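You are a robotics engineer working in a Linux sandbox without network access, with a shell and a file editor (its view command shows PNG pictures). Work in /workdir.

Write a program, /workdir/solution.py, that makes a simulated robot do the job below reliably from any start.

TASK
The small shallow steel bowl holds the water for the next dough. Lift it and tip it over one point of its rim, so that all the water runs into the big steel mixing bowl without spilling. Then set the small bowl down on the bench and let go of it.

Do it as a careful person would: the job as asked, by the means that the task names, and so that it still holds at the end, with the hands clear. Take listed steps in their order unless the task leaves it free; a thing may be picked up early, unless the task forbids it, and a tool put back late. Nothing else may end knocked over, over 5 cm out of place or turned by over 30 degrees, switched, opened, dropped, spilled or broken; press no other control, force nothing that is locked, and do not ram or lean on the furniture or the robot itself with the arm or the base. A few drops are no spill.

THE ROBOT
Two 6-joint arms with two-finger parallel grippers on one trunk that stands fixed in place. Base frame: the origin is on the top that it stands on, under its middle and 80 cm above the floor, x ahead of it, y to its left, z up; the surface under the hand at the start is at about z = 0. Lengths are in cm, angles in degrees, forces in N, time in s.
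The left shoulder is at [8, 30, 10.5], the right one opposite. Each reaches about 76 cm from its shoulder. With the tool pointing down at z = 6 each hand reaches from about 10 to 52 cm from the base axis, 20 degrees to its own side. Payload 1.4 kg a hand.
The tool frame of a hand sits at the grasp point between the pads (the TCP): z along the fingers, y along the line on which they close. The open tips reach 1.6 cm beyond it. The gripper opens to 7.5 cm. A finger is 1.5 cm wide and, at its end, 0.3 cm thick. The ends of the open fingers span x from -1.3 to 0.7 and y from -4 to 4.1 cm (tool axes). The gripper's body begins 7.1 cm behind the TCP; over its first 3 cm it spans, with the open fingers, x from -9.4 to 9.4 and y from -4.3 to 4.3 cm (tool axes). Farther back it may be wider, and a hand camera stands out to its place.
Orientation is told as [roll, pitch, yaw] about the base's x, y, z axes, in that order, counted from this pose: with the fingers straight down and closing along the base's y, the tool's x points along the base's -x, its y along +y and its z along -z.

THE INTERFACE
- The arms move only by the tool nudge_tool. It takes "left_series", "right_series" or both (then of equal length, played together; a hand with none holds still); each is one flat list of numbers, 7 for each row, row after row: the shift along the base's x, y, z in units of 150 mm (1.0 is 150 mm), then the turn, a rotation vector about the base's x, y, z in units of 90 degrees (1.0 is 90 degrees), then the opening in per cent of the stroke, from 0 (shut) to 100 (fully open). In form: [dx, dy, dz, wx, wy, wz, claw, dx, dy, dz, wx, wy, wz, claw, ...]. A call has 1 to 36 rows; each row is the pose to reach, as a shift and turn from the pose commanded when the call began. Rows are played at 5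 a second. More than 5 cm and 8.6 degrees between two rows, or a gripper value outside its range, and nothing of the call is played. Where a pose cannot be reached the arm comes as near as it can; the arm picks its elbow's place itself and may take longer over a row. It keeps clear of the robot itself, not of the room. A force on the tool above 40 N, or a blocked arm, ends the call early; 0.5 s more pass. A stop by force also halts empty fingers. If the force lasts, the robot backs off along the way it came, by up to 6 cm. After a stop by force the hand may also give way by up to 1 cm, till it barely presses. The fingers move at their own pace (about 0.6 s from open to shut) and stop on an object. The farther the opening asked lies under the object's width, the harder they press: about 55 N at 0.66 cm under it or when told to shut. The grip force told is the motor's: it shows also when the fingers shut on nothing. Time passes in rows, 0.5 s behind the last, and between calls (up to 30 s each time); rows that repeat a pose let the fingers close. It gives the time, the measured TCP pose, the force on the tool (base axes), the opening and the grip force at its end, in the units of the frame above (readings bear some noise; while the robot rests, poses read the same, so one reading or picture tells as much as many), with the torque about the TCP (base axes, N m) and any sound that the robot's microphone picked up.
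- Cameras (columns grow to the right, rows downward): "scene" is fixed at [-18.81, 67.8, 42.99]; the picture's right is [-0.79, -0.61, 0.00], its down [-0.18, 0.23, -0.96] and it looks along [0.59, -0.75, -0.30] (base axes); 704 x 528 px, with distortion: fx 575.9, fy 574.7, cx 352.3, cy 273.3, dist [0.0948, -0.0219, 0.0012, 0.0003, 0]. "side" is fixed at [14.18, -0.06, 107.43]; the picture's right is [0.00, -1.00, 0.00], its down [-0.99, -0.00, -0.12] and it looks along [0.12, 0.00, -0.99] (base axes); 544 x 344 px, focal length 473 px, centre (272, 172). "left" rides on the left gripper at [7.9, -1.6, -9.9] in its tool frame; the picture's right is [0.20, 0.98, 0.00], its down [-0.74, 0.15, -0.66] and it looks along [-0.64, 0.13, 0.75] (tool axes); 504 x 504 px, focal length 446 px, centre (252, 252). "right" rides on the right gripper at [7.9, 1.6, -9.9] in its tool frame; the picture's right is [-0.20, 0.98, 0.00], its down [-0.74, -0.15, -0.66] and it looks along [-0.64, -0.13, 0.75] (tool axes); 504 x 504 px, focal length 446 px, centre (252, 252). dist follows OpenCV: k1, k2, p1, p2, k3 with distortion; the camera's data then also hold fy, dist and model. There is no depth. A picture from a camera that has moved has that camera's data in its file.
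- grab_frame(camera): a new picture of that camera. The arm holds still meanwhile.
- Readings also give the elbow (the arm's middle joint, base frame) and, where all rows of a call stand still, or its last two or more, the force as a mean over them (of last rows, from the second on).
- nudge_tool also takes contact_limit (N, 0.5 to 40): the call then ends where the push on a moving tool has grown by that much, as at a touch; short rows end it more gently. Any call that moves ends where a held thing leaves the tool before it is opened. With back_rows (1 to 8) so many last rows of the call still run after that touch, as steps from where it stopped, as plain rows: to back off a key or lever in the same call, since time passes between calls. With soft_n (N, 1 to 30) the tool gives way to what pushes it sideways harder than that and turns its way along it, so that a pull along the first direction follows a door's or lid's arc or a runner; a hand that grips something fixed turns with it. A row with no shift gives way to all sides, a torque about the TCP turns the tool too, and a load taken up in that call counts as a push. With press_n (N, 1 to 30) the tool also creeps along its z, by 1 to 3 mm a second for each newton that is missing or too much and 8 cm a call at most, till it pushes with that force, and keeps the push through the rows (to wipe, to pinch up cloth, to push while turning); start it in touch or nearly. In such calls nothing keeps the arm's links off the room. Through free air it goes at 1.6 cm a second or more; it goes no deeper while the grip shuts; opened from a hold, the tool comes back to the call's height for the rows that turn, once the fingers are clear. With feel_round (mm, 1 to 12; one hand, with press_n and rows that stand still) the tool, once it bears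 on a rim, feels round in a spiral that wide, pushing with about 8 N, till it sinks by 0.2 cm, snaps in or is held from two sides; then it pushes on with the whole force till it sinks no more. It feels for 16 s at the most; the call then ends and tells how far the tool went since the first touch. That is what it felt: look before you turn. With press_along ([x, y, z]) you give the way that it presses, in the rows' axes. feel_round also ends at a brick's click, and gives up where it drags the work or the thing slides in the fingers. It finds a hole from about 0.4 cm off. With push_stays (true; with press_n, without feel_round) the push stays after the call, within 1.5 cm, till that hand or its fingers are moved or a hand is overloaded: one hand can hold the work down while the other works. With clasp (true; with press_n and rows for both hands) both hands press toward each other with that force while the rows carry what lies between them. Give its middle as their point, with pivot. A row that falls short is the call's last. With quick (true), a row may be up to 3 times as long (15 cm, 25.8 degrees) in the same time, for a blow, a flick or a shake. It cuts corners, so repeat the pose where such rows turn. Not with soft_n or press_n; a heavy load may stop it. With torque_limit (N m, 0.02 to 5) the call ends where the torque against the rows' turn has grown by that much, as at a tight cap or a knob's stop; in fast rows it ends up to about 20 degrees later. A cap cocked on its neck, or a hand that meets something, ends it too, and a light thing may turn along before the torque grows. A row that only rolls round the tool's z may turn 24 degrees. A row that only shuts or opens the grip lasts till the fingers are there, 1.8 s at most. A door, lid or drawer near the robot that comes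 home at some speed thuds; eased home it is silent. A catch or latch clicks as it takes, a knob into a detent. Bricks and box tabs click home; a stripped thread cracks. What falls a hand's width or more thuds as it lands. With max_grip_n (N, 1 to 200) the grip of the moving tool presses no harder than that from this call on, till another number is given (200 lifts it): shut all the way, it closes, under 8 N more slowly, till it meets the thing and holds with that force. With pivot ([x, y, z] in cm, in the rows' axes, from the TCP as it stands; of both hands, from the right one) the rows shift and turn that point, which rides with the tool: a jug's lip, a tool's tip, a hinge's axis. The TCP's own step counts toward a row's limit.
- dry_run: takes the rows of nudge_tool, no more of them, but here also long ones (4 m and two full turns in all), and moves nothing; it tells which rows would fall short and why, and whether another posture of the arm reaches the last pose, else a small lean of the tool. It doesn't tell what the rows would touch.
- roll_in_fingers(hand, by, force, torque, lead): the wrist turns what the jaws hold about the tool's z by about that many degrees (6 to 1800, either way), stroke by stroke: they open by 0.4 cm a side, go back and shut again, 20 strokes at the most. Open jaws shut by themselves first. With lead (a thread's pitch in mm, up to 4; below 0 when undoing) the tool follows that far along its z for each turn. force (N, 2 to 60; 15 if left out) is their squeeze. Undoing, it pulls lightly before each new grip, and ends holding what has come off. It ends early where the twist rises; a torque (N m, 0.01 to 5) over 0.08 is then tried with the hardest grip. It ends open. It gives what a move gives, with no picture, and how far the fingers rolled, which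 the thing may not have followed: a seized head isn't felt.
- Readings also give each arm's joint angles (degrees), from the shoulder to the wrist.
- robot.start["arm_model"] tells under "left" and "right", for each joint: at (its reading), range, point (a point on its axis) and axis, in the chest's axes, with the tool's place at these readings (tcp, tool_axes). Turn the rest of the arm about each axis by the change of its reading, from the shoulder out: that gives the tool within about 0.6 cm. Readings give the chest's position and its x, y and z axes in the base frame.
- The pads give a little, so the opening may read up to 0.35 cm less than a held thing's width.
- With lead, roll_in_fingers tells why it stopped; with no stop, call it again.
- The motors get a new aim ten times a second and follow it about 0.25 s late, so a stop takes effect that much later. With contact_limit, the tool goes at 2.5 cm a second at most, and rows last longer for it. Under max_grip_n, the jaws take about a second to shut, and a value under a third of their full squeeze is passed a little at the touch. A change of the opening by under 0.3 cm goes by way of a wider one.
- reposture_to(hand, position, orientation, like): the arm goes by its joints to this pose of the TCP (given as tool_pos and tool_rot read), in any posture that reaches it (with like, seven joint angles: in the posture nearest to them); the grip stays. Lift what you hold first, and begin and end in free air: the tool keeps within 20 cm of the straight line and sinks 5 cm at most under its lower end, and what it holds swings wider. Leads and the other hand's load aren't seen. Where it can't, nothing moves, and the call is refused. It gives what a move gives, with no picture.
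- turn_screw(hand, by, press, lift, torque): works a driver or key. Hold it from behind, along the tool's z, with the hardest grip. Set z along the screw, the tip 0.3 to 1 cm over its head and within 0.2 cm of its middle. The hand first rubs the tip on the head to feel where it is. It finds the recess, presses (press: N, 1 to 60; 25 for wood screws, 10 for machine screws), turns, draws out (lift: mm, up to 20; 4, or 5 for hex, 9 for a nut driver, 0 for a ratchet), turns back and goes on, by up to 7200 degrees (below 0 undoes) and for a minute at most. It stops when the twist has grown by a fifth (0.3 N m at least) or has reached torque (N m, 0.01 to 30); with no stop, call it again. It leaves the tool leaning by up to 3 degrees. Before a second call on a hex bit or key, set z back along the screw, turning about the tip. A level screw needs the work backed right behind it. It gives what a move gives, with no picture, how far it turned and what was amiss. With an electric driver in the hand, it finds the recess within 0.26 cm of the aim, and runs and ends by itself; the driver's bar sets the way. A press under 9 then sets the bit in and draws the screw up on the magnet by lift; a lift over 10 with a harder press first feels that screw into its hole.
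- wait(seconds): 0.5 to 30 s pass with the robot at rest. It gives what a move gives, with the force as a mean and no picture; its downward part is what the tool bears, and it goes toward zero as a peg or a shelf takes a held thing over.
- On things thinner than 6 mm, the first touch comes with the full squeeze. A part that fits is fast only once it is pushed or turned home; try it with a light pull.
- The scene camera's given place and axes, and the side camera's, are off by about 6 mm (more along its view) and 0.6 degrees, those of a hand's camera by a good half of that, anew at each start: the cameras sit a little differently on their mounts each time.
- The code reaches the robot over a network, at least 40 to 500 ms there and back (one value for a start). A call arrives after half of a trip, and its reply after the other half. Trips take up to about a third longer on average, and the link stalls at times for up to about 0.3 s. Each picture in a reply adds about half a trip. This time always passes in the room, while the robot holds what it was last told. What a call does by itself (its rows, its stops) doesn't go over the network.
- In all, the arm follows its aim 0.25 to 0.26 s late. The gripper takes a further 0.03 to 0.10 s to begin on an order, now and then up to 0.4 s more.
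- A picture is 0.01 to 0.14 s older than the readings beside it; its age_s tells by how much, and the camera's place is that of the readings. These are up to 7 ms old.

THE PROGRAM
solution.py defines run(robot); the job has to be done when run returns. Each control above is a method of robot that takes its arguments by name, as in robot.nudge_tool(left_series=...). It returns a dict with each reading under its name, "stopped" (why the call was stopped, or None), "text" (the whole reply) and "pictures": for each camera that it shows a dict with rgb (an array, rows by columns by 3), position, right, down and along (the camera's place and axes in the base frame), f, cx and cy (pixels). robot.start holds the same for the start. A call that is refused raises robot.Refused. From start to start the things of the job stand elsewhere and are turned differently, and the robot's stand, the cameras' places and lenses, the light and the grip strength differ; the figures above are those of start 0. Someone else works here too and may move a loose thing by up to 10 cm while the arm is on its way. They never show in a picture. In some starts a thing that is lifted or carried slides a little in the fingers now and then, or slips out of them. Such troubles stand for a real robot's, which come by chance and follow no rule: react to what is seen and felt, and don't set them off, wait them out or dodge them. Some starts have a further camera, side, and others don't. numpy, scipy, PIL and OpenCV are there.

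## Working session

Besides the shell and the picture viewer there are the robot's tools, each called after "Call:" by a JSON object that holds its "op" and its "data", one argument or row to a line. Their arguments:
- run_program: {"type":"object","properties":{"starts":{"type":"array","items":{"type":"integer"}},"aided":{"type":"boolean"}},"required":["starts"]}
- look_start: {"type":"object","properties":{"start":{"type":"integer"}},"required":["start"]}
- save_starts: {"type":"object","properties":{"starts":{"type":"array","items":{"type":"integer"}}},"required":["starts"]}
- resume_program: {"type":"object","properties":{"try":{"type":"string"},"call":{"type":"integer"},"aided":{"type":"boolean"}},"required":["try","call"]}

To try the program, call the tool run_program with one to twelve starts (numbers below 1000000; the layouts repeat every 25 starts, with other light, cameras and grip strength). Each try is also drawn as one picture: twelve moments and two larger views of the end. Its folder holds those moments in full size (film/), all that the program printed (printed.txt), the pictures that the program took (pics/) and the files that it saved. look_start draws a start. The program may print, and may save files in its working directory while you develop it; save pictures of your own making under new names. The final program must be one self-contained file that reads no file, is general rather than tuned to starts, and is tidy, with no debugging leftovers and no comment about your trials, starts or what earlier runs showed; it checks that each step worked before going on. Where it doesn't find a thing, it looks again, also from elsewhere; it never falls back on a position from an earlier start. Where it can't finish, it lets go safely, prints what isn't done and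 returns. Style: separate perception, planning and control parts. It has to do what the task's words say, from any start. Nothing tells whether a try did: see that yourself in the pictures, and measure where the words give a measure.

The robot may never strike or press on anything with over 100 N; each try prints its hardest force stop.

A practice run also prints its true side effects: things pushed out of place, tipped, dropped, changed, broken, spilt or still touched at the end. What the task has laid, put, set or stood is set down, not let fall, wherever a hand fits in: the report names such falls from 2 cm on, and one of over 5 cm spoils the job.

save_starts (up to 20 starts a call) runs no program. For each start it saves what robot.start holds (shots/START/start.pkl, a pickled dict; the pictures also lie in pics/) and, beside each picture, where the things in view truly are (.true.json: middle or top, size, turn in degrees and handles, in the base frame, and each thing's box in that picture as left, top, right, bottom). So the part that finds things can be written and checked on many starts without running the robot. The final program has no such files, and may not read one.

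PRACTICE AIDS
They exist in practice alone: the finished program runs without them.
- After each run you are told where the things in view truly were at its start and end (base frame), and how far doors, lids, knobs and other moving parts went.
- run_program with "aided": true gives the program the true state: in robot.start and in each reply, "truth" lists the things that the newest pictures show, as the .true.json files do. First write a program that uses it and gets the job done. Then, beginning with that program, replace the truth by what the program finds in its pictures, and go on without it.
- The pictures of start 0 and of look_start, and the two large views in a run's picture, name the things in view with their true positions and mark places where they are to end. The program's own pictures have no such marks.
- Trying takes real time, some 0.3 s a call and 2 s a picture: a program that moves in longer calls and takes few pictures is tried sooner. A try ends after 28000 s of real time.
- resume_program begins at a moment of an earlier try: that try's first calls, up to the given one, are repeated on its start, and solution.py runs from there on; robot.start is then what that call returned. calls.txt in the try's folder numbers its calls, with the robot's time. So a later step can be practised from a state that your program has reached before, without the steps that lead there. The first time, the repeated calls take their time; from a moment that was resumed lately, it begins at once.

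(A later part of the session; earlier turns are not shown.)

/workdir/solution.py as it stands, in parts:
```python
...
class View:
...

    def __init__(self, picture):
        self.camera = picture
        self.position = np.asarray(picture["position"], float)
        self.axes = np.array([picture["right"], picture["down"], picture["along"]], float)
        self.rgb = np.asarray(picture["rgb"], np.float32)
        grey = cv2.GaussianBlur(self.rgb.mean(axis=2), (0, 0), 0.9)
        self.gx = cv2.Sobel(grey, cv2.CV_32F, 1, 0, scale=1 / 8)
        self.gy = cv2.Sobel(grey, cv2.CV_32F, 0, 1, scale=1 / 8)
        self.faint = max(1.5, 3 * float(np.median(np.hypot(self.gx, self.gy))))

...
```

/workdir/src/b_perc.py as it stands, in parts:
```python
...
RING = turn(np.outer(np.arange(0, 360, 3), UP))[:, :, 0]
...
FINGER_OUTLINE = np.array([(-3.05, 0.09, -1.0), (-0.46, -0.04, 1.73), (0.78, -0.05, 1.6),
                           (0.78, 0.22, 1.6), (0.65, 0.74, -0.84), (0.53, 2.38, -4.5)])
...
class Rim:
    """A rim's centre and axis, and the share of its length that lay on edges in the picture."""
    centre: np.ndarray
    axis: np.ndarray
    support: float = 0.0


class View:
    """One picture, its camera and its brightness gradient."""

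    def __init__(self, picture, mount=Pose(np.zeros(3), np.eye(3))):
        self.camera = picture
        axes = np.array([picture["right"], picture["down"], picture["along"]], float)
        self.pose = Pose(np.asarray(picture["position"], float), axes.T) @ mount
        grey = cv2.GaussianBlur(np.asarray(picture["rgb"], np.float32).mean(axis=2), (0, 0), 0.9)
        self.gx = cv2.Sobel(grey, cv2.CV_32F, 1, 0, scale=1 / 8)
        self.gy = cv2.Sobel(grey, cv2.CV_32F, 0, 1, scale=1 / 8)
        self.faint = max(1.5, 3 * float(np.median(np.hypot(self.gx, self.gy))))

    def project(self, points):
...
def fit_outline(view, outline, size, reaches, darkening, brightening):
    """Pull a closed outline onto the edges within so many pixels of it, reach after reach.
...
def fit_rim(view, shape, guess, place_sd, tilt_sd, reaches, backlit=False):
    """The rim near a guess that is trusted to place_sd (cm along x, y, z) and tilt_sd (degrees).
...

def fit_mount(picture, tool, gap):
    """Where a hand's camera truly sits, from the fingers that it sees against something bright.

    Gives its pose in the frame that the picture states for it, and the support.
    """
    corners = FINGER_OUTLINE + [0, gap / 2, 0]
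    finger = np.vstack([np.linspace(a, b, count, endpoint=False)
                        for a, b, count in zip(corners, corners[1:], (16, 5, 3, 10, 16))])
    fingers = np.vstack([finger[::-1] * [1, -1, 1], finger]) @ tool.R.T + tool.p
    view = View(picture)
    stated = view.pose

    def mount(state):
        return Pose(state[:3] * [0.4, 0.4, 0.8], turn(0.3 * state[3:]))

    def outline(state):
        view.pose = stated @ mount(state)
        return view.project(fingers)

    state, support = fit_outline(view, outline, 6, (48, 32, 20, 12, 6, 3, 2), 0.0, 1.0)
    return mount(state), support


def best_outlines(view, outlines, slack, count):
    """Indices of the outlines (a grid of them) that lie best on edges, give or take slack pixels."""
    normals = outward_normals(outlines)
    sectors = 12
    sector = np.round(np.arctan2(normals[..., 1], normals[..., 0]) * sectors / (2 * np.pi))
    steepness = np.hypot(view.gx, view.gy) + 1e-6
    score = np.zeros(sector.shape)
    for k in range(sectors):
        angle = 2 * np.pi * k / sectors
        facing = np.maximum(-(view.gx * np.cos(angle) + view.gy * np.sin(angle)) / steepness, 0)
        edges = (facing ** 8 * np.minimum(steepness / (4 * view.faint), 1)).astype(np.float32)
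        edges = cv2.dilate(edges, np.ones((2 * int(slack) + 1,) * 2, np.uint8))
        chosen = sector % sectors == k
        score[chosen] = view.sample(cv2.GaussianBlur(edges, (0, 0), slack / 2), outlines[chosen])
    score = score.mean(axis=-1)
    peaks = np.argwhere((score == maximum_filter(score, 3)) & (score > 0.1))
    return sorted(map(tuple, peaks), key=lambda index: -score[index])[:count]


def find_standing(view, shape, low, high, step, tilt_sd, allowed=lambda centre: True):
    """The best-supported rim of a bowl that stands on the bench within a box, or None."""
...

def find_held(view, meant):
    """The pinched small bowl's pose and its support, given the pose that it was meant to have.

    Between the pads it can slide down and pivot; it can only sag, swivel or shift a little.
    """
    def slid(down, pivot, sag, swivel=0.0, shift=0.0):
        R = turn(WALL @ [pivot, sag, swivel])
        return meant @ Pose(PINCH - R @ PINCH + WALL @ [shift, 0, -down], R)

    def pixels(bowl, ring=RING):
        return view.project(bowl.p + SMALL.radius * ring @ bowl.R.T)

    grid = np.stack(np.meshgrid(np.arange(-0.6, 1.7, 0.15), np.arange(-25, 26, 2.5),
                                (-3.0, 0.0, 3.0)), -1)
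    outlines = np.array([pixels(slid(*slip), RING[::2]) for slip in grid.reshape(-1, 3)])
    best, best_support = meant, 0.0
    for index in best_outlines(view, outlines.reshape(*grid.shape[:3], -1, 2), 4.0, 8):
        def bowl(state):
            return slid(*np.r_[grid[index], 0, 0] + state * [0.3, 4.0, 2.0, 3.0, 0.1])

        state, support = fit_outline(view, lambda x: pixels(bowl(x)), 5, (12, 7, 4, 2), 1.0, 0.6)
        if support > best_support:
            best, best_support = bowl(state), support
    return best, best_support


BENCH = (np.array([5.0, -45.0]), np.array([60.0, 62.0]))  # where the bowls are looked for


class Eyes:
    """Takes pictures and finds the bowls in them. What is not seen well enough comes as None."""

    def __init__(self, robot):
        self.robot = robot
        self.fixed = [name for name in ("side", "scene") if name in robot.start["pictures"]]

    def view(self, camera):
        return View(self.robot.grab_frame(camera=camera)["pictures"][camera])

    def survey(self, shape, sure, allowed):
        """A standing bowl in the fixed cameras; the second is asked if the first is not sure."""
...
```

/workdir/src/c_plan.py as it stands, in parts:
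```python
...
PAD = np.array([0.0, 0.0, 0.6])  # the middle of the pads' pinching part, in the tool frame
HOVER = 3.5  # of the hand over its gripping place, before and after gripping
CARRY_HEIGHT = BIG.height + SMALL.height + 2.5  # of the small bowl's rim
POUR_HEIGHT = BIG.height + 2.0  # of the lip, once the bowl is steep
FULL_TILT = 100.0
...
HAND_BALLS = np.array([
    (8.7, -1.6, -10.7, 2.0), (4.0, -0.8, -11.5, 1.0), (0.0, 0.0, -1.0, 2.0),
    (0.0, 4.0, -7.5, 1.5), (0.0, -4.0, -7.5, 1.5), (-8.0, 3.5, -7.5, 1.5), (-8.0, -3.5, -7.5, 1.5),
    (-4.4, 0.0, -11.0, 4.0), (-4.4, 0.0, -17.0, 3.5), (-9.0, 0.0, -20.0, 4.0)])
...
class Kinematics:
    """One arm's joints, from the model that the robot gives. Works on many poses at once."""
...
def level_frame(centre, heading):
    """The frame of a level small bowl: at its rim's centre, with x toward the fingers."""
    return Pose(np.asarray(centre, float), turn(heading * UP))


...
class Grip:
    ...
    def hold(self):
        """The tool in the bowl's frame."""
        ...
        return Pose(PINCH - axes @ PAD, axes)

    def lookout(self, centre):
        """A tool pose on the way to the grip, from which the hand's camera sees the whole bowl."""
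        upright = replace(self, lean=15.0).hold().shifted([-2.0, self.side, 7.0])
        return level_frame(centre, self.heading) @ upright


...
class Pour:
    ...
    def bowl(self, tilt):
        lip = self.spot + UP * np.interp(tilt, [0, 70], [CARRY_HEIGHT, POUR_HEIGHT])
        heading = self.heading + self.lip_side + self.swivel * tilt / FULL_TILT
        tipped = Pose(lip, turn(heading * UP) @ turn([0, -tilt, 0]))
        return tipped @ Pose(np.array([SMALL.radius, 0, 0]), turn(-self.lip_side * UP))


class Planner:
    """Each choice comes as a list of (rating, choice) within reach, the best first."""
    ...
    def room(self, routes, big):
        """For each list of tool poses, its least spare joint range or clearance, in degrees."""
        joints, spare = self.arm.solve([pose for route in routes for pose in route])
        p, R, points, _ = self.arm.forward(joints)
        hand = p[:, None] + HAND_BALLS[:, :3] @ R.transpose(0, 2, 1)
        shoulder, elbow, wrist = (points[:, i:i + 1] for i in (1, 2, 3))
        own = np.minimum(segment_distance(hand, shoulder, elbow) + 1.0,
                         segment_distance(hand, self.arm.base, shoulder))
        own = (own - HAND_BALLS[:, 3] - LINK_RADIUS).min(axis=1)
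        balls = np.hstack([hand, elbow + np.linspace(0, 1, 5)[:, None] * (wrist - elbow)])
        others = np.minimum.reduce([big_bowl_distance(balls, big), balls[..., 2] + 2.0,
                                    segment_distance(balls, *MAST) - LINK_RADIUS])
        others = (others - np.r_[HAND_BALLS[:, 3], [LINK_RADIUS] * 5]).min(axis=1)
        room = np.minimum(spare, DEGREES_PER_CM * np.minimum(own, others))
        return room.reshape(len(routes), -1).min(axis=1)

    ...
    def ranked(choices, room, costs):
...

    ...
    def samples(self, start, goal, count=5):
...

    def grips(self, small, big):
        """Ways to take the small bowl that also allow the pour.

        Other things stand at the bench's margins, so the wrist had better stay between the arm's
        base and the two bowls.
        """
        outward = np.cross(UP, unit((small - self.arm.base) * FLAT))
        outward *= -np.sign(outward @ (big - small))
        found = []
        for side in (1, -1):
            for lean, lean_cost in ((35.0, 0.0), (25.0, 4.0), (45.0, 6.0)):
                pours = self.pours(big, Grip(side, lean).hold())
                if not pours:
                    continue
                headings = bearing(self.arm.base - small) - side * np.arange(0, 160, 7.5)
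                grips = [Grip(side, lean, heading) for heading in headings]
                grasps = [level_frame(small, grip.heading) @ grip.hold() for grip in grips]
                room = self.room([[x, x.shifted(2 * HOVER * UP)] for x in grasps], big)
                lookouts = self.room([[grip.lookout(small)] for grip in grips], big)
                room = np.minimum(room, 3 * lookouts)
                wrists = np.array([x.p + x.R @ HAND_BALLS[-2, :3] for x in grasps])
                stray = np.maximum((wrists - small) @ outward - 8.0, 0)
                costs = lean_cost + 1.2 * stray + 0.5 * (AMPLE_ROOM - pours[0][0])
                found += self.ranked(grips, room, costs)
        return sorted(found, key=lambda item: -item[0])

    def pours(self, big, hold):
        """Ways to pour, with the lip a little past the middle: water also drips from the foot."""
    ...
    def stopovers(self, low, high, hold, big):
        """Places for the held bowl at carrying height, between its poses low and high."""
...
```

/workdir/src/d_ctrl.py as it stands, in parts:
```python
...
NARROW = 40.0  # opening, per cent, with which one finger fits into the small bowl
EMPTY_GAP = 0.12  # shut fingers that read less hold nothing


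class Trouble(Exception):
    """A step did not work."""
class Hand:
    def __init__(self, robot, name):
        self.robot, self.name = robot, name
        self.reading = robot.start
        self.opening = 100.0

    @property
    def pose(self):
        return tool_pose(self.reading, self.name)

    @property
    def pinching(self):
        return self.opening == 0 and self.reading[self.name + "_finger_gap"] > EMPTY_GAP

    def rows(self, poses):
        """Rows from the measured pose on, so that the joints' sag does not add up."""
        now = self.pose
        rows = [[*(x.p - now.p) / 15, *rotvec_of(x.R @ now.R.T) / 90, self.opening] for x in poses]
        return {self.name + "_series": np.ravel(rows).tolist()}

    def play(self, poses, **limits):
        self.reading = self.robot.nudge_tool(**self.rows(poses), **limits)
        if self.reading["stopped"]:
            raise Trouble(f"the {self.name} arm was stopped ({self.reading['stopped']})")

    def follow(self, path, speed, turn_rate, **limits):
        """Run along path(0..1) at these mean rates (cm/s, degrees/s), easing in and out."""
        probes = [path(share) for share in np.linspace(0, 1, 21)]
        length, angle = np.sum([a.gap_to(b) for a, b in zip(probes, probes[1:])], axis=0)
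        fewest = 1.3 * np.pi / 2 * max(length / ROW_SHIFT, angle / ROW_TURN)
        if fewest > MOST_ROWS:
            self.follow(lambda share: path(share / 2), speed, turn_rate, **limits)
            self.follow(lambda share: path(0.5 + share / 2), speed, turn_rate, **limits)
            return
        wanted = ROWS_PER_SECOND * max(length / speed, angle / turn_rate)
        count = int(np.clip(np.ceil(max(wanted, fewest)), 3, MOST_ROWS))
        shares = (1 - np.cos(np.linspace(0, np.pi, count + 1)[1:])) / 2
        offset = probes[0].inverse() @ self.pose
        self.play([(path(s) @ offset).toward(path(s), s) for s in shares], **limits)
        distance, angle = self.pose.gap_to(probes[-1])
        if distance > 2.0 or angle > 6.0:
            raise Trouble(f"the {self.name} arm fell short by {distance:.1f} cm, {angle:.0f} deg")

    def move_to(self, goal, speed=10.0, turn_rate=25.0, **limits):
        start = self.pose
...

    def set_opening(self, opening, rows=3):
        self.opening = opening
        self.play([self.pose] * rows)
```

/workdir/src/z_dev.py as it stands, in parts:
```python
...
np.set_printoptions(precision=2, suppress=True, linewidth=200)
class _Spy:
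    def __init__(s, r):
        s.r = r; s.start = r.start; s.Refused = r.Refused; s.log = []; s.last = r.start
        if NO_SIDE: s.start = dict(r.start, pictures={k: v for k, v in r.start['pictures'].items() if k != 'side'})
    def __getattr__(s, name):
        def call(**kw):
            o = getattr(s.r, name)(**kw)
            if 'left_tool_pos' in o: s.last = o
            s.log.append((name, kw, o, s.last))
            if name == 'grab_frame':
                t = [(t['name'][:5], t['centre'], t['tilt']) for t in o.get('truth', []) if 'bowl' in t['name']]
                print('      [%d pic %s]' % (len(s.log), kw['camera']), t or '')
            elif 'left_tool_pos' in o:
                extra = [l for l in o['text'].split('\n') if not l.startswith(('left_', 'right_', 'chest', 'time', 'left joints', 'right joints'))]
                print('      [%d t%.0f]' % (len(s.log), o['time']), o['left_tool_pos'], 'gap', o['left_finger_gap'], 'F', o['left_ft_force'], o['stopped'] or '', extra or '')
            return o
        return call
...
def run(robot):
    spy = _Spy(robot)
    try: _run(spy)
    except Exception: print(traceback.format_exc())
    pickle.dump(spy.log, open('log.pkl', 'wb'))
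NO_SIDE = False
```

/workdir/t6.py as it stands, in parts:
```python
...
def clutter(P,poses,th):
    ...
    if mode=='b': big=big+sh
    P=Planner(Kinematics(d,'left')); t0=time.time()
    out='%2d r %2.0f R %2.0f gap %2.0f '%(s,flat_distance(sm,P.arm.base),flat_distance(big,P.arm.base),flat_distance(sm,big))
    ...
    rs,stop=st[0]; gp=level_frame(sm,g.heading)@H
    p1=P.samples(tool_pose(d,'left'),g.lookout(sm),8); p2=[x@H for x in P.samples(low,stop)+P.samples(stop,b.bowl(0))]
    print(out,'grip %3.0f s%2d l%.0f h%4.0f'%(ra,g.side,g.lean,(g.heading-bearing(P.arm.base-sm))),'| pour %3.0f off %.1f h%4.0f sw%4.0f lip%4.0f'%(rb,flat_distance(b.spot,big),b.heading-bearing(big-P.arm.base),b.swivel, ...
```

View /workdir/v/a.png

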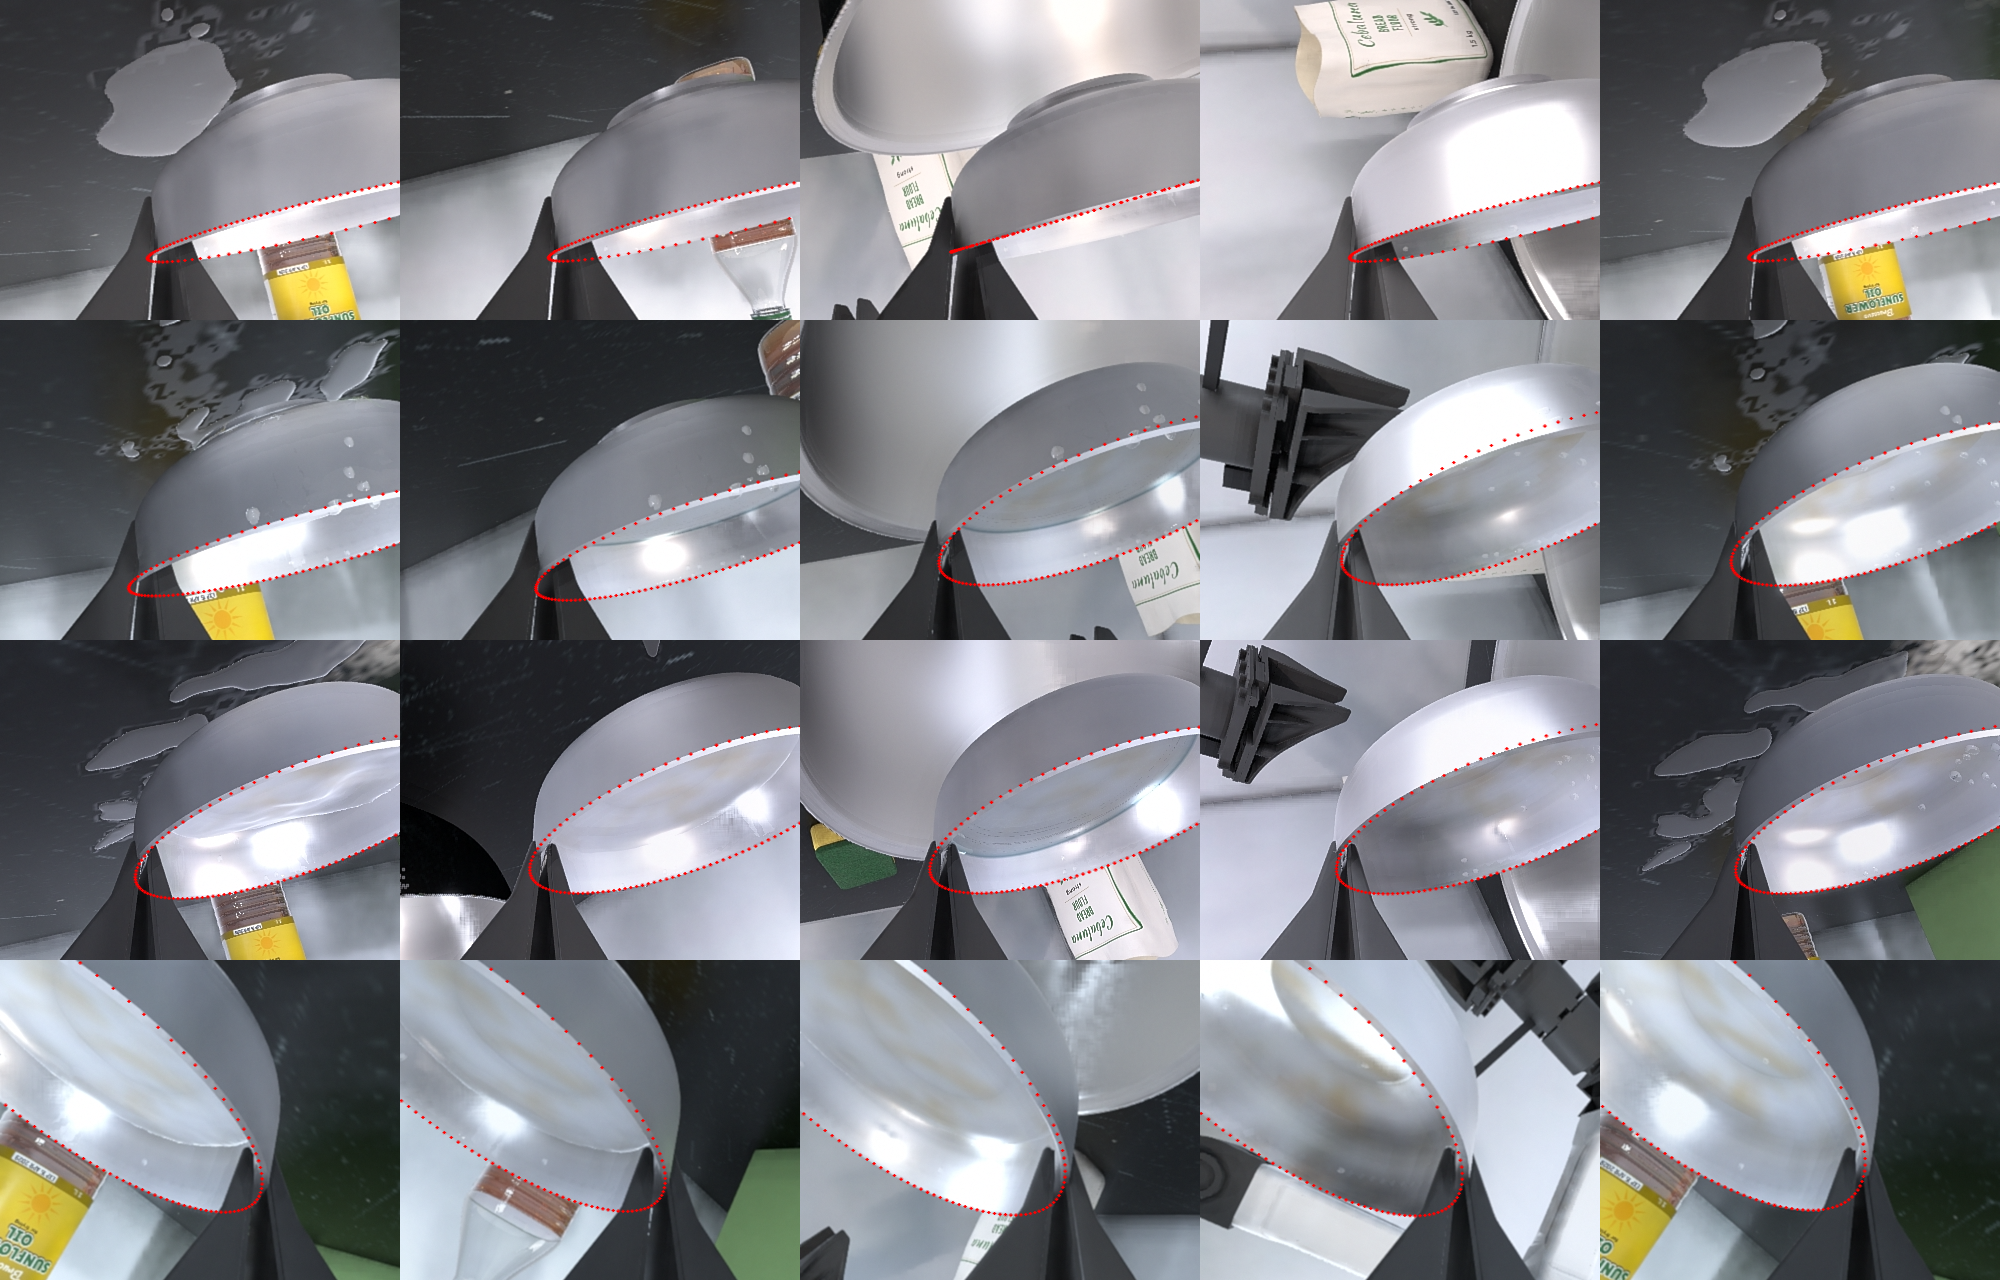

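```bash
cd /workdir && cp -r src src_v1 && cat > src/a_head.py <<'E'
"""Pour the water from the small steel bowl into the mixing bowl, then set the small bowl down.

The left hand pinches the small bowl's wall, carries it level over the mixing bowl, tips it about
one point of its rim and puts it back. Lengths are in cm and angles in degrees, in the base frame.
"""
from dataclasses import dataclass, replace

import cv2
import numpy as np
from scipy.ndimage import map_coordinates, maximum_filter
from scipy.spatial.transform import Rotation

# ------------------------------------------------------------------------------------------------
# Geometry
# ------------------------------------------------------------------------------------------------

UP = np.array([0.0, 0.0, 1.0])
FLAT = np.array([1.0, 1.0, 0.0])
FINGERS_DOWN = np.diag([-1.0, 1.0, -1.0])


def unit(v):
    return v / np.linalg.norm(v, axis=-1, keepdims=True)


def turn(rotvec):
    return Rotation.from_rotvec(rotvec, degrees=True).as_matrix()


def rotvec_of(matrix):
    return Rotation.from_matrix(matrix).as_rotvec(degrees=True)


def turn_onto(a, b):
    """The shortest turn that takes the unit vector a to b."""
    axis = np.cross(a, b)
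    sine = np.linalg.norm(axis)
    return turn(axis / max(sine, 1e-9) * np.degrees(np.arctan2(sine, a @ b)))


def angle_between(a, b):
    return np.degrees(np.arccos(np.clip(a @ b, -1, 1)))


def bearing(v):
    return np.degrees(np.arctan2(v[..., 1], v[..., 0]))


def flat_distance(a, b):
    return np.linalg.norm((a - b)[..., :2], axis=-1)


@dataclass(frozen=True)
class Pose:
    p: np.ndarray
    R: np.ndarray

    def __matmul__(self, other):
        return Pose(self.at(other.p), self.R @ other.R)

    def at(self, points):
        """Where points given in this frame lie."""
        return self.p + points @ self.R.T

    def inverse(self):
        return Pose(-self.R.T @ self.p, self.R.T)

    def shifted(self, by):
        return Pose(self.p + by, self.R)

    def toward(self, other, share):
        return Pose(self.p + share * (other.p - self.p),
                    turn(share * rotvec_of(other.R @ self.R.T)) @ self.R)

    def gap_to(self, other):
        """The distance and the angle to another pose."""
        return np.linalg.norm(other.p - self.p), np.linalg.norm(rotvec_of(other.R @ self.R.T))


def tool_pose(reply, hand):
    angles = Rotation.from_euler("xyz", reply[hand + "_tool_rot"], degrees=True)
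    return Pose(np.array(reply[hand + "_tool_pos"], float), angles.as_matrix() @ FINGERS_DOWN)


@dataclass(frozen=True)
class Shape:
    """A round bowl: the outer radius of its rim, and the rim's height over its foot."""
    name: str
    radius: float
    height: float


SMALL = Shape("small bowl", 5.5, 4.1)
BIG = Shape("mixing bowl", 13.0, 12.5)

# The small bowl's frame lies at its rim's centre, with z along its axis and x toward the fingers.
WALL = turn([0, 19.0, 0])  # the axes of its flared wall there: outward, along the rim, up the wall
PINCH = np.array([SMALL.radius - 0.2, 0, 0]) - 0.8 * WALL[:, 2]  # the middle of the pinched patch


E
python3 - <<'E'
s=open('/workdir/src/b_perc.py').read()
s=s.replace('''    def __init__(self, picture, mount=Pose(np.zeros(3), np.eye(3))):
        self.camera = picture
        axes = np.array([picture["right"], picture["down"], picture["along"]], float)
        self.pose = Pose(np.asarray(picture["position"], float), axes.T) @ mount
''','''    def __init__(self, picture):
        self.camera = picture
        axes = np.array([picture["right"], picture["down"], picture["along"]], float)
        self.pose = Pose(np.asarray(picture["position"], float), axes.T)
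''')
old=s[s.index('def fit_mount'):s.index('def best_outlines')]
s=s.replace(old,'''def fit_mount(view, tool, gap):
    """A hand camera's true pose in the tool frame and its support, by the fingers that it sees."""
    corners = FINGER_OUTLINE + [0, gap / 2, 0]
    finger = np.vstack([np.linspace(a, b, count, endpoint=False)
                        for a, b, count in zip(corners, corners[1:], (16, 5, 3, 10, 16))])
    fingers = np.vstack([finger[::-1] * [1, -1, 1], finger])
    stated = tool.inverse() @ view.pose

    def mount(state):
        return stated @ Pose(state[:3] * [0.4, 0.4, 0.8], turn(0.3 * state[3:]))

    def outline(state):
        return view.project((view.pose @ mount(state).inverse()).at(fingers))

    state, support = fit_outline(view, outline, 6, (48, 32, 20, 12, 6, 3, 2), 0.0, 1.0)
    return mount(state), support


''')
s=s.replace('''    """A rim's centre and axis, and the share of its length that lay on edges in the picture."""
    centre: np.ndarray
    axis: np.ndarray
    support: float = 0.0
''','''    """A rim's centre and axis. Its support is the share of its length that lay on edges."""
    centre: np.ndarray
    axis: np.ndarray
    support: float = 0.0
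''')
old=s[s.index('def find_held'):]
s=s.replace(old,'''def find_held(view, meant):
    """The pinched small bowl's pose and its support, given the pose that it was meant to have.

    Between the pads it can slide down and pivot; it can only sag, swivel or shift a little.
    """
    def slid(down, pivot, sag, swivel=0.0, shift=0.0):
        R = turn(WALL @ [pivot, sag, swivel])
        return meant @ Pose(PINCH - R @ PINCH + WALL @ [shift, 0, -down], R)

    def pixels(bowl):
        seen_from_above = (view.pose.p - bowl.p) @ bowl.R[:, 2] > 0.5
        return view.project(bowl.at(SMALL.radius * RING)) if seen_from_above else 0 * RING[:, :2]

    grid = np.stack(np.meshgrid(np.arange(-0.6, 1.7, 0.15), np.arange(-25, 26, 2.5),
                                (-3.0, 0.0, 3.0)), -1)
    outlines = np.array([pixels(slid(*slip))[::2] for slip in grid.reshape(-1, 3)])
    best, best_support = meant, 0.0
    for index in best_outlines(view, outlines.reshape(*grid.shape[:3], -1, 2), 4.0, 8):
        def bowl(state):
            return slid(*np.r_[grid[index], 0, 0] + state * [0.3, 4.0, 2.0, 3.0, 0.1])

        state, support = fit_outline(view, lambda x: pixels(bowl(x)), 5, (12, 7, 4, 2), 1.0, 0.6)
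        if support > best_support:
            best, best_support = bowl(state), support
    return best, best_support


BENCH = (np.array([5.0, -45.0]), np.array([60.0, 62.0]))  # where the bowls are looked for


class Eyes:
    """Takes pictures and finds the bowls in them. What is not seen well enough comes as None."""

    def __init__(self, robot, hand):
        self.robot, self.hand = robot, hand
        self.fixed = [name for name in ("side", "scene") if name in robot.start["pictures"]]
        self.mount = None

    def view(self, camera):
        return View(self.robot.grab_frame(camera=camera)["pictures"][camera])

    def hand_view(self):
        view = self.view(self.hand.name)
        view.pose = self.hand.pose @ self.mount
        return view

    def calibrate(self):
        """Learn where the hand's camera sits. The fingers need something bright behind them."""
        mount, support = fit_mount(self.view(self.hand.name), self.hand.read_pose, self.hand.gap)
        DBG("mount", mount.p, support)
        if support >= 0.7:
            self.mount = mount

    def survey(self, shape, allowed):
        """A standing bowl's centre in the fixed cameras, and by how much it may be off."""
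        for camera in self.fixed:
            view = self.view(camera)
            rim = find_standing(view, shape, *BENCH, 0.8, 0.7, allowed)
            DBG("survey", camera, shape.name, rim)
            if rim and rim.support >= (0.65 if shape is SMALL else 0.5):
                return rim.centre, 1.3 / unit(view.pose.p - rim.centre)[2]
        return None, np.inf

    def standing(self, shape, place, span, allowed=lambda centre: True):
        """A standing bowl's rim in the hand's camera, within span of a place."""
        step = min(0.2 + span / 30, 0.8)
        rim = find_standing(self.hand_view(), shape, place - span, place + span, step, 3.0, allowed)
        DBG("standing", shape.name, rim)
        return rim if rim and rim.support >= 0.5 else None

    def still_there(self, centre):
        """The small bowl's rim from close by, where only part of it is in the picture."""
        rim = fit_rim(self.hand_view(), SMALL, Rim(centre, UP), 0.4, 1.5, (24, 14, 7, 3, 2), True)
        DBG("near", rim, rim.centre - centre)
        return rim if rim.support >= 0.36 and np.linalg.norm(rim.centre - centre) < 1.2 else None

    def held(self, meant):
        bowl, support = find_held(self.hand_view(), meant)
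        D = meant.inverse() @ bowl
        DBG("held", support, "shift", WALL.T @ (D.at(PINCH) - PINCH), "rot", WALL.T @ rotvec_of(D.R))
        return bowl if support >= 0.3 else None


''')
open('/workdir/src/b_perc.py','w').write(s)

s=open('/workdir/src/c_plan.py').read()
s=s.replace("CARRY_HEIGHT = BIG.height + SMALL.height + 2.5","CARRY_HEIGHT = BIG.height + SMALL.height + 4.0")
s=s.replace("[0, 70], [CARRY","[0, 60], [CARRY")
s=s.replace("((35.0, 0.0), (25.0, 4.0), (45.0, 6.0))","((30.0, 0.0), (36.0, 3.0), (24.0, 3.0))")
s=s.replace('''    def lookout(self, centre):''','''    def grasp(self, centre, back=0.0):
        """The tool at the standing bowl's wall, or so far back up along the wall."""
        return level_frame(centre, self.heading) @ self.hold().shifted(back * WALL[:, 2])

    def lookout(self, centre):''')
s=s.replace("grasps = [level_frame(small, grip.heading) @ grip.hold() for grip in grips]","grasps = [grip.grasp(small) for grip in grips]")
s=s.replace('''    def grips(self, small, big):''','''    def raised(self, heading=0.0):
        """A pose high over the bench, with the hand's camera looking out at the room's wall."""
        R = turn(heading * UP)
        return Pose(self.arm.base + R @ [30.0, 0.0, 33.0], R @ turn([0, -60, 0]) @ FINGERS_DOWN)

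    def viewpoints(self, shape, place, mount):
        """Tool poses above the bowls from which the hand's camera looks down at a place."""
        target = place * FLAT + shape.height * UP
        poses, costs = [], []
        for heading in bearing(place - self.arm.base) + np.arange(-120, 121, 20):
            for pitch in (5.0, 15.0, 25.0):
                for distance in (32.0, 38.0, 44.0):
                    R = turn(heading * UP) @ turn([0, -pitch, 0]) @ FINGERS_DOWN
                    pose = Pose(target - R @ mount.at(distance * unit(np.array([0, -0.15, 1]))), R)
                    if pose.p[2] > CARRY_HEIGHT:
                        poses.append(pose)
                        costs.append(0.5 * max(pose.p[1] - self.arm.base[1], 0)
                                     + 0.5 * abs(distance - 26.0 - shape.radius))
        routes = [self.samples(self.raised(), pose) for pose in poses]
        return self.ranked(poses, self.room(routes, place), np.array(costs))

    def grips(self, small, big):''')
s=s.replace('''                lookouts = self.room([[grip.lookout(small)] for grip in grips], big)
                room = np.minimum(room, 3 * lookouts)
''','''                ways_in = [self.samples(self.raised(), grip.lookout(small)) for grip in grips]
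                room = np.minimum(room, 2 * self.room(ways_in, big))
''')
s=s.replace("hand = p[:, None] + HAND_BALLS[:, :3] @ R.transpose(0, 2, 1)","hand = p[:, None] + HAND_BALLS[:, :3] @ R.transpose(0, 2, 1)")
s=s.replace("np.array([x.p + x.R @ HAND_BALLS[-2, :3] for x in grasps])","np.array([x.at(HAND_BALLS[-2, :3]) for x in grasps])")
open('/workdir/src/c_plan.py','w').write(s)

s=open('/workdir/src/d_ctrl.py').read()
s=s.replace('''        self.opening = 100.0

    @property
    def pose(self):
        return tool_pose(self.reading, self.name)

    @property
    def pinching(self):
        return self.opening == 0 and self.reading[self.name + "_finger_gap"] > EMPTY_GAP

    def rows(self, poses):
        """Rows from the measured pose on, so that the joints' sag does not add up."""
        now = self.pose
        rows = [[*(x.p - now.p) / 15, *rotvec_of(x.R @ now.R.T) / 90, self.opening] for x in poses]
        return {self.name + "_series": np.ravel(rows).tolist()}

    def play(self, poses, **limits):
        self.reading = self.robot.nudge_tool(**self.rows(poses), **limits)
''','''        self.opening = 100.0
        self.skew = np.eye(3)  # the tool's true axes in those that are read

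    @property
    def read_pose(self):
        return tool_pose(self.reading, self.name)

    @property
    def pose(self):
        return self.read_pose @ Pose(np.zeros(3), self.skew)

    @property
    def gap(self):
        return self.reading[self.name + "_finger_gap"]

    @property
    def pinching(self):
        return self.opening == 0 and self.gap > EMPTY_GAP

    def true_up(self, rim):
        """Correct the hand's axes by a rim that is known to be level; gives that rim's centre."""
        now, R = self.pose, turn_onto(rim.axis, UP)
        self.skew = self.skew @ now.R.T @ R @ now.R
        return now.p + R @ (rim.centre - now.p)

    def rows(self, poses, openings=None):
        """Rows from the measured pose on, so that the joints' sag does not add up."""
        now = self.pose
        rows = [[*(x.p - now.p) / 15, *rotvec_of(x.R @ now.R.T) / 90, opening]
                for x, opening in zip(poses, openings or [self.opening] * len(poses))]
        return {self.name + "_series": np.ravel(rows).tolist()}

    def reaches(self, poses):
        return "every row is in reach" in self.robot.dry_run(**self.rows(poses))["text"]

    def play(self, poses, openings=None, **limits):
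        self.reading = self.robot.nudge_tool(**self.rows(poses, openings), **limits)
''')
s=s.replace('''    def set_opening(self, opening, rows=3):
        self.opening = opening
        self.play([self.pose] * rows)
''','''    def work_fingers(self, openings):
        self.opening = openings[-1]
        self.play([self.pose] * len(openings), openings)

    def wait(self, seconds):
        self.reading = self.robot.wait(seconds=seconds)

''')
s=s.replace('''EMPTY_GAP = 0.12  # shut fingers that read less hold nothing
''','''EMPTY_GAP = 0.08  # shut fingers that read less hold nothing

# Openings, row by row. Shutting drags the bowl into line with the pads; a jerk would slop it over.
SHUTTING = [*np.linspace(NARROW, 14, 11), *np.linspace(13, 0, 20), 0.0]
''')
open('/workdir/src/d_ctrl.py','w').write(s)
E
cat > src/e_job.py <<'E'
# ------------------------------------------------------------------------------------------------
# The job
# ------------------------------------------------------------------------------------------------

ATTEMPTS = 6
MOST_SLIDE = 0.7  # of the full bowl down the fingers; beyond it, it is put back and gripped anew
EMPTYING_TILT = 88.0


def first(ranked, what):
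    if not ranked:
        raise Trouble(f"there is no way to {what} within reach")
    return ranked[0][1]


class Job:
    def __init__(self, robot):
        self.robot = robot
        self.hand = Hand(robot, "left")
        self.eyes = Eyes(robot, self.hand)
        self.planner = Planner(Kinematics(robot.start, "left"))
        self.big = None
        self.grip = None  # the grip in use, from the first look at the bowl till the hand is clear
        self.home = None  # the centre of the small bowl's rim where it stands on the bench
        self.hold = None  # the tool in the held bowl's frame
        self.trail = []  # the held bowl's poses on its way out, to be passed again on the way back
        self.poured = self.put_back = False

    # Getting ready

    def swing_to(self, goal):
        self.hand.follow(self.planner.swing(self.hand.pose, goal), 12.0, 30.0)

    def park_right_hand(self):
        hand = Hand(self.robot, "right")
        base = Kinematics(self.robot.start, "right").base
        hand.opening = NARROW
        tilted = turn([0, -25, 0]) @ FINGERS_DOWN
        swing = turn(bearing(hand.pose.p - base) * UP)
        hand.move_to(Pose(hand.pose.p * FLAT + 19.0 * UP - 2.0 * swing[:, 0], swing @ tilted))
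        swing = turn(-10.0 * UP)
        hand.move_to(Pose(base + swing @ [28.0, 0.0, 21.0], swing @ tilted))

    def calibrate(self):
        self.hand.opening = 70.0
        for heading in (0.0, -25.0, -50.0, 20.0):
            self.swing_to(self.planner.raised(heading))
            self.eyes.calibrate()
            if self.eyes.mount:
                return
        raise Trouble("the hand's camera does not show the fingers clearly")

    def find(self, shape, tolerance, allowed):
        """A bowl's centre by the fixed cameras or, if they fall short, by the hand's camera."""
        if self.hand.pose.gap_to(self.planner.raised())[0] > 2.0:
            self.swing_to(self.planner.raised())
        hint, doubt = self.eyes.survey(shape, allowed)
        if doubt <= tolerance:
            return hint
        self.hand.opening = 100.0
        for place in ([] if hint is None else [hint]) + self.planner.search_places(shape):
            for _, viewpoint in self.planner.viewpoints(shape, place, self.eyes.mount)[:1]:
                self.swing_to(viewpoint)
                rim = self.eyes.standing(shape, place, 18.0, allowed)
                centre = rim and self.hand.true_up(rim)
                self.swing_to(self.planner.raised())
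                if rim:
                    return centre
        if hint is None:
            raise Trouble(f"the {shape.name} is not to be seen")
        return hint

    def beside_big_bowl(self, centre):
        return flat_distance(centre, self.big) > BIG.radius + 2.0

    # Taking the small bowl

    def reach_for_bowl(self):
        """Bring the open fingers to either side of its wall, looking again at every step."""
        hand, eyes = self.hand, self.eyes
        self.big = self.find(BIG, 2.0, lambda centre: True)
        small = self.find(SMALL, 3.0, self.beside_big_bowl) * FLAT + SMALL.height * UP
        grip = first(self.planner.grips(small, self.big), "take the small bowl")
        DBG(grip)
        hand.opening = NARROW
        self.swing_to(grip.lookout(small))
        rim = eyes.standing(SMALL, small, 5.0)
        if rim is None or flat_distance(rim.centre, small) > 4.0:
            raise Trouble("the small bowl is no longer where it was seen")
        self.grip, self.home = grip, hand.true_up(rim)
        for back, speed in ((HOVER, 6.0), (0.0, 2.5), (0.0, 1.0), (0.0, 1.0)):
            hand.move_to(grip.grasp(self.home, back), speed)
            rim = eyes.still_there(self.home)
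            if rim is None:
                raise Trouble("the small bowl is no longer where it was seen")
            self.home = hand.true_up(rim)
            distance, angle = hand.pose.gap_to(grip.grasp(self.home))
            DBG("off", grip.grasp(self.home).p - hand.pose.p, angle)
            if distance < 0.2 and angle < 2.5:
                break
        if distance > 0.6:
            raise Trouble("the fingers do not come to the small bowl's wall")

    def look_in_hand(self):
        """Check that the bowl is held, note how it lies now and tell how far it has slid down."""
        if not self.hand.pinching:
            raise Trouble("the small bowl is not in the fingers")
        meant = self.hand.pose @ self.grip.hold().inverse()
        bowl = self.eyes.held(meant) or self.eyes.held(meant)
        if bowl:
            self.hold = bowl.inverse() @ self.hand.pose
        return (self.hold.at(PAD) - PINCH) @ WALL[:, 2]

    def carry(self, goal, speed):
        path = self.planner.swing(self.hand.pose @ self.hold.inverse(), goal)
        self.hand.follow(lambda share: path(share) @ self.hold, speed, 22.0)

    def carry_out(self, goal, speed):
        self.carry(goal, speed)
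        self.trail.append(goal)
        return self.look_in_hand()

    def lift(self):
        standing = level_frame(self.home, self.grip.heading)
        self.hold = standing.inverse() @ self.hand.pose
        self.hand.work_fingers(SHUTTING)
        if not self.hand.pinching:
            raise Trouble("the fingers missed the small bowl's wall")
        low = standing.shifted(HOVER * UP)
        if self.carry_out(low, 2.5) > MOST_SLIDE:
            raise Trouble("the small bowl slid in the fingers")
        pour = first(self.planner.pours(self.big, self.hold), "pour")
        stops = self.planner.stopovers(low, pour.bowl(0), self.hold, self.big)
        if self.carry_out(first(stops, "carry the small bowl"), 6.0) > MOST_SLIDE:
            raise Trouble("the small bowl slid in the fingers")

    # Pouring

    def big_bowl_has_moved(self):
        centre, doubt = self.eyes.survey(BIG, lambda centre: True)
        moved = centre is not None and flat_distance(centre, self.big) > 1.0 + 1.2 * doubt
        if moved:
            self.big = centre
        return moved

    def choose_pour(self):
        tilts = np.linspace(0, FULL_TILT, 15)
        for _, pour in self.planner.pours(self.big, self.hold)[:12]:
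            start = self.hand.pose @ self.hold.inverse()
            way = self.planner.samples(start, pour.bowl(0), 15) + [pour.bowl(t) for t in tilts]
            if self.hand.reaches([bowl @ self.hold for bowl in way]):
                DBG(pour)
                return pour
            DBG("not in reach", pour)
        raise Trouble("there is no way to pour within reach")

    def pour(self):
        hand = self.hand
        for _ in range(ATTEMPTS):
            pour = self.choose_pour()
            self.carry_out(pour.bowl(0), 8.0)
            if not self.big_bowl_has_moved():
                break
        else:
            raise Trouble("the mixing bowl does not stay in place")
        tilt = 0.0
        for goal in (FULL_TILT, FULL_TILT + 8.0):
            hand.follow(lambda s: pour.bowl(tilt + s * (goal - tilt)) @ self.hold, 5.0, 14.0)
            tilt = goal
            hand.wait(2.5)
            self.look_in_hand()
            axis = (hand.pose @ self.hold.inverse()).R[:, 2]
            self.poured = angle_between(axis, UP) >= EMPTYING_TILT
            if self.poured:
                break
        hand.follow(lambda s: pour.bowl((1 - s) * tilt) @ self.hold, 10.0, 25.0)
        self.look_in_hand()
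        if not self.poured:
            raise Trouble("the small bowl did not tip far enough to empty")

    # Letting go

    def set_down(self):
        """Bring the held bowl back the way it came, and stand it on the bench."""
        while self.trail:
            self.carry(self.trail[-1], 10.0 if self.poured else 6.0)
            self.trail.pop()
        self.look_in_hand()
        self.carry(level_frame(self.home - 0.1 * UP, self.grip.heading), 2.0)

    def withdraw(self):
        """Open the fingers and take them out of the bowl, up along its wall."""
        hand, grip = self.hand, self.grip
        if hand.opening == 0:
            hand.work_fingers(SHUTTING[::-2])
        if hand.pose.gap_to(grip.grasp(self.home))[0] < HOVER:
            out = level_frame(self.home, grip.heading).R @ WALL[:, 2]
            hand.move_to(hand.pose.shifted(HOVER * out), 3.0)
            hand.move_to(grip.lookout(self.home))
        self.grip, self.trail = None, []

    def let_go(self):
        if self.hand.pinching:
            self.set_down()
        if self.grip:
            self.withdraw()

    def check_standing(self):
        rim = self.eyes.standing(SMALL, self.home, 5.0)
        if rim is None:
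            self.find(SMALL, np.inf, self.beside_big_bowl)
        self.put_back = True

    def go_on(self):
        """Do what is left of the job."""
        if not self.eyes.mount:
            self.calibrate()
        if not self.poured:
            self.reach_for_bowl()
            self.lift()
            self.pour()
        self.let_go()
        self.check_standing()
        self.swing_to(self.planner.raised())


def run(robot):
    job = Job(robot)
    job.park_right_hand()
    for _ in range(ATTEMPTS):
        try:
            job.go_on()
            print("Done")
            return
        except (Trouble, robot.Refused) as trouble:
            print(f"Trouble: {trouble}.")
            job.let_go()
    print("Not done")
E
python3 - <<'E'
s=open('/workdir/src/c_plan.py').read()
s=s.replace('''    def viewpoints(self''','''    def search_places(self, shape):
        """Places that together cover the bench within the arm's reach."""
        headings = (0, -35, 30, -70) if shape is SMALL else (-55, -80, -30, 0)
        return [self.arm.base + 25.0 * (1 + shape.radius / 20) * turn(h * UP)[:, 0] for h in headings]

    def viewpoints(self''')
open('/workdir/src/c_plan.py','w').write(s)
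s=open('/workdir/src/z_dev.py').read()
s=s.replace("class _Spy:",'''def DBG(*a):
    print(' ', *[round(float(x), 2) if isinstance(x, (float, np.floating)) else (('rim %s %s %.2f' % (x.centre, x.axis, x.support)) if isinstance(x, Rim) else x) for x in a])
class _Spy:''')
s=s.replace("    pickle.dump(spy.log","    for c in ('side', 'scene'): spy.grab_frame(camera=c)\n    pickle.dump(spy.log")
open('/workdir/src/z_dev.py','w').write(s)
E
cat > mk.sh <<'E'
#!/bin/bash
cd /workdir; cat src/a_head.py src/b_perc.py src/c_plan.py src/d_ctrl.py src/e_job.py > solution.py
if [ "$1" = dev ]; then cat src/z_dev.py >> solution.py; else sed -i -e '/^ *DBG(/d' -e '/^ *D = meant.inverse/d' solution.py; fi
if [ "$2" = noside ]; then echo "NO_SIDE = True" >> solution.py; fi
python3 -c "import ast;ast.parse(open('solution.py').read())"
E
./mk.sh dev
python3 - <<'E'
s=open('/workdir/t6.py').read()
s=s.replace("p1=P.samples(tool_pose(d,'left'),g.lookout(sm),8)","p1=P.samples(tool_pose(d,'left'),P.raised(),8)+P.samples(P.raised(),g.lookout(sm),8)")
s=s.replace("'%.1fs'%(t1-t0))","'%.1fs'%(t1-t0),vp(SMALL,sm),vp(BIG,big))")
s=s.replace("    print(out,'grip","""    def vp(shape,pl):
        v=P.viewpoints(shape,pl,MT)
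        return 'none' if not v else '%2.0f %s %s'%(v[0][0],v[0][1].p.round(),clutter(P,P.samples(P.raised(),v[0][1]),th).min())
    print(out,'grip""")
s=s.replace("    P=Planner(","    MT=tool_pose(d,'left').inverse()@View(d['pictures']['left']).pose\n    P=Planner(")
open('/workdir/t6.py','w').write(s)
E
python3 t6.py n 0
```

```text
 0 r 20 R 48 gap 33  grip  23 s-1 l30 h  97 | pour  23 off 1.5 h-120 sw  30 lip  20 | stop  20 d  6 appr  10 [ 7.3 15.8 29.8] [30.4 28.3 30.2] 1.5s none  8 [26.  4. 24.] 21.1
 1 r 32 R 33 gap 36  grip  23 s-1 l30 h  15 | pour  21 off 1.5 h-120 sw  60 lip   0 | stop  22 d  2 appr  12 [11.7 16.8 23.2] [20.3 16.4 18.3] 1.5s none  1 [13. 13. 24.] 29.1
 2 r 18 R 52 gap 35  grip  22 s-1 l30 h  98 | pour  21 off 1.5 h-120 sw  30 lip  20 | stop  19 d  8 appr   9 [ 7.7 10.8 26.4] [35.3 27.5 28.8] 1.5s none  6 [22. -3. 24.] 19.5
 3 r 25 R 43 gap 36  grip  23 s-1 l30 h 105 | pour  22 off 1.5 h-120 sw  60 lip  20 | stop  22 d  1 appr   9 [ 7.4 15.8 27.4] [21.  20.1 26.7] 1.5s none  7 [18.  5. 24.] 22.5
 4 r 29 R 52 gap 41  grip  23 s 1 l30 h -60 | pour  21 off 1.5 h 120 sw -30 lip -20 | stop  23 d  1 appr  13 [ 7.6  9.  19.4] [14.1  6.5 14.1] 1.6s none  6 [21. -3. 24.] 19.6
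 5 r 29 R 42 gap 35  grip  23 s-1 l30 h  90 | pour  22 off 1.5 h-135 sw  60 lip  20 | stop  23 d  1 appr  10 [ 8.8 20.8 33. ] [21.4 23.4 30.5] 1.7s none  7 [19.  7. 24.] 24.7
 6 r 23 R 39 gap 28  grip  21 s-1 l30 h  15 | pour  23 off 1.5 h-105 sw  30 lip  20 | stop  21 d  3 appr  12 [ 7.3 15.4 20.4] [30.3 14.9 14.7] 1.6s none  6 [14.  7. 24.] 23.4
 7 r 16 R 42 gap 32  grip  21 s-1 l30 h  98 | pour  23 off 1.5 h-135 sw  60 lip  20 | stop  15 d 14 appr  12 [ 7.3 15.8 29. ] [27.8 28.  29. ] 1.7s none  7 [17.  6. 24.] 22.9
 8 r 26 R 42 gap 26  grip  23 s 1 l30 h -60 | pour  23 off 1.5 h 135 sw -60 lip -20 | stop  23 d  0 appr   9 [ 7.4 12.6 21.5] [19.4 10.9 16.6] 1.7s none  7 [23. 10. 24.] 22.0
 9 r 18 R 41 gap 35  grip  23 s-1 l30 h  98 | pour  23 off 1.5 h-135 sw  60 lip  20 | stop  18 d  8 appr  11 [11.7 24.9 29.4] [24.  25.5 29.8] 1.7s none  6 [23. 12. 24.] 26.8
10 r 16 R 37 gap 38  grip  20 s-1 l30 h  98 | pour  22 off 1.5 h-105 sw  30 lip  20 | stop  14 d 14 appr   9 [11.7 25.4 29.7] [18.1 25.3 30. ] 1.7s none  4 [14. 10. 24.] 28.8
11 r 20 R 49 gap 41  grip  23 s-1 l30 h  98 | pour  22 off 1.5 h-120 sw  30 lip  20 | stop  19 d  6 appr  10 [ 7.3 15.8 24. ] [22.8 20.5 24.4] 1.7s none  7 [26.  3. 24.] 21.0
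12 r 32 R 36 gap 41  grip  22 s 1 l30 h -15 | pour  20 off 1.5 h 105 sw -90 lip  -0 | stop  22 d  2 appr   9 [11.8 19.4 26.3] [14.9 13.9 24.1] 1.7s none  3 [13. 10. 24.] 29.0
13 r 31 R 42 gap 35  grip  23 s-1 l30 h  52 | pour  23 off 1.5 h-135 sw  60 lip  20 | stop  23 d  1 appr   9 [ 7.3 15.8 22.4] [19.5 17.8 18.3] 1.7s none  7 [20.  8. 24.] 22.3
14 r 25 R 47 gap 33  grip  24 s-1 l30 h 105 | pour  23 off 1.5 h-120 sw  30 lip  20 | stop  22 d  1 appr   9 [ 2.4 15.8 32.9] [22.3 20.8 28.8] 1.6s none  7 [21.  2. 24.] 17.6
15 r 27 R 49 gap 31  grip  23 s-1 l30 h 113 | pour  22 off 1.5 h-120 sw  30 lip  20 | stop  22 d  1 appr  14 [ 7.2 15.8 29.2] [30.5 24.8 30.5] 1.6s none  7 [19. -1. 24.] 21.9
17 r 29 R 40 gap 29  grip  23 s-1 l30 h  15 | pour  23 off 1.5 h-135 sw  60 lip  20 | stop  23 d  1 appr  10 [11.8 20.7 26. ] [25.7 20.1 21.4] 1.7s none  6 [20.  9. 24.] 27.4
18 r 16 R 40 gap 31  grip  21 s-1 l30 h  98 | pour  23 off 1.5 h-105 sw  30 lip  20 | stop  15 d 14 appr  10 [11.8 25.8 37.1] [32.  36.8 38. ] 1.5s none  6 [15.  7. 24.] 28.4
19 r 21 R 36 gap 42  grip  23 s-1 l30 h  98 | pour  22 off 1.5 h-105 sw  30 lip  20 | stop  20 d  5 appr  11 [20.9  4.2 13.7] [21.8 19.2 23.6] 1.5s none  4 [16. 11. 24.] 28.3
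20 r 21 R 41 gap 26  grip  19 s 1 l30 h-105 | pour  22 off 1.5 h 120 sw -60 lip -20 | stop  20 d  5 appr  13 [ 8.8 20.8 25.6] [20.2 17.2 20.3] 1.4s none  7 [21.  9. 24.] 24.4
21 r 18 R 43 gap 37  grip  23 s-1 l30 h  98 | pour  22 off 1.5 h-135 sw  60 lip  20 | stop  19 d  8 appr   9 [ 7.7 10.8 21.7] [23.5 18.8 21.9] 1.5s none  7 [15.  4. 24.] 19.9
22 r 29 R 39 gap 36  grip  23 s-1 l30 h  75 | pour  23 off 1.5 h-105 sw  30 lip  20 | stop  23 d  1 appr  11 [11.7 25.8 32.2] [21.8 25.7 31.4] 1.4s none  5 [19. 10. 24.] 27.8
23 r 32 R 38 gap 44  grip  23 s-1 l30 h  52 | pour  23 off 1.5 h-105 sw  30 lip  20 | stop  22 d  2 appr   9 [11.8 21.2 27.1] [16.7 22.4 24. ] 1.5s none  5 [16.  9. 24.] 28.4
24 r 22 R 43 gap 28  grip  19 s 1 l30 h-105 | pour  23 off 1.5 h 120 sw -60 lip -20 | stop  21 d  4 appr  11 [ 2.3 15.2 21.6] [12.7 10.9 15.6] 1.6s none  7 [23.  8. 24.] 17.6
```

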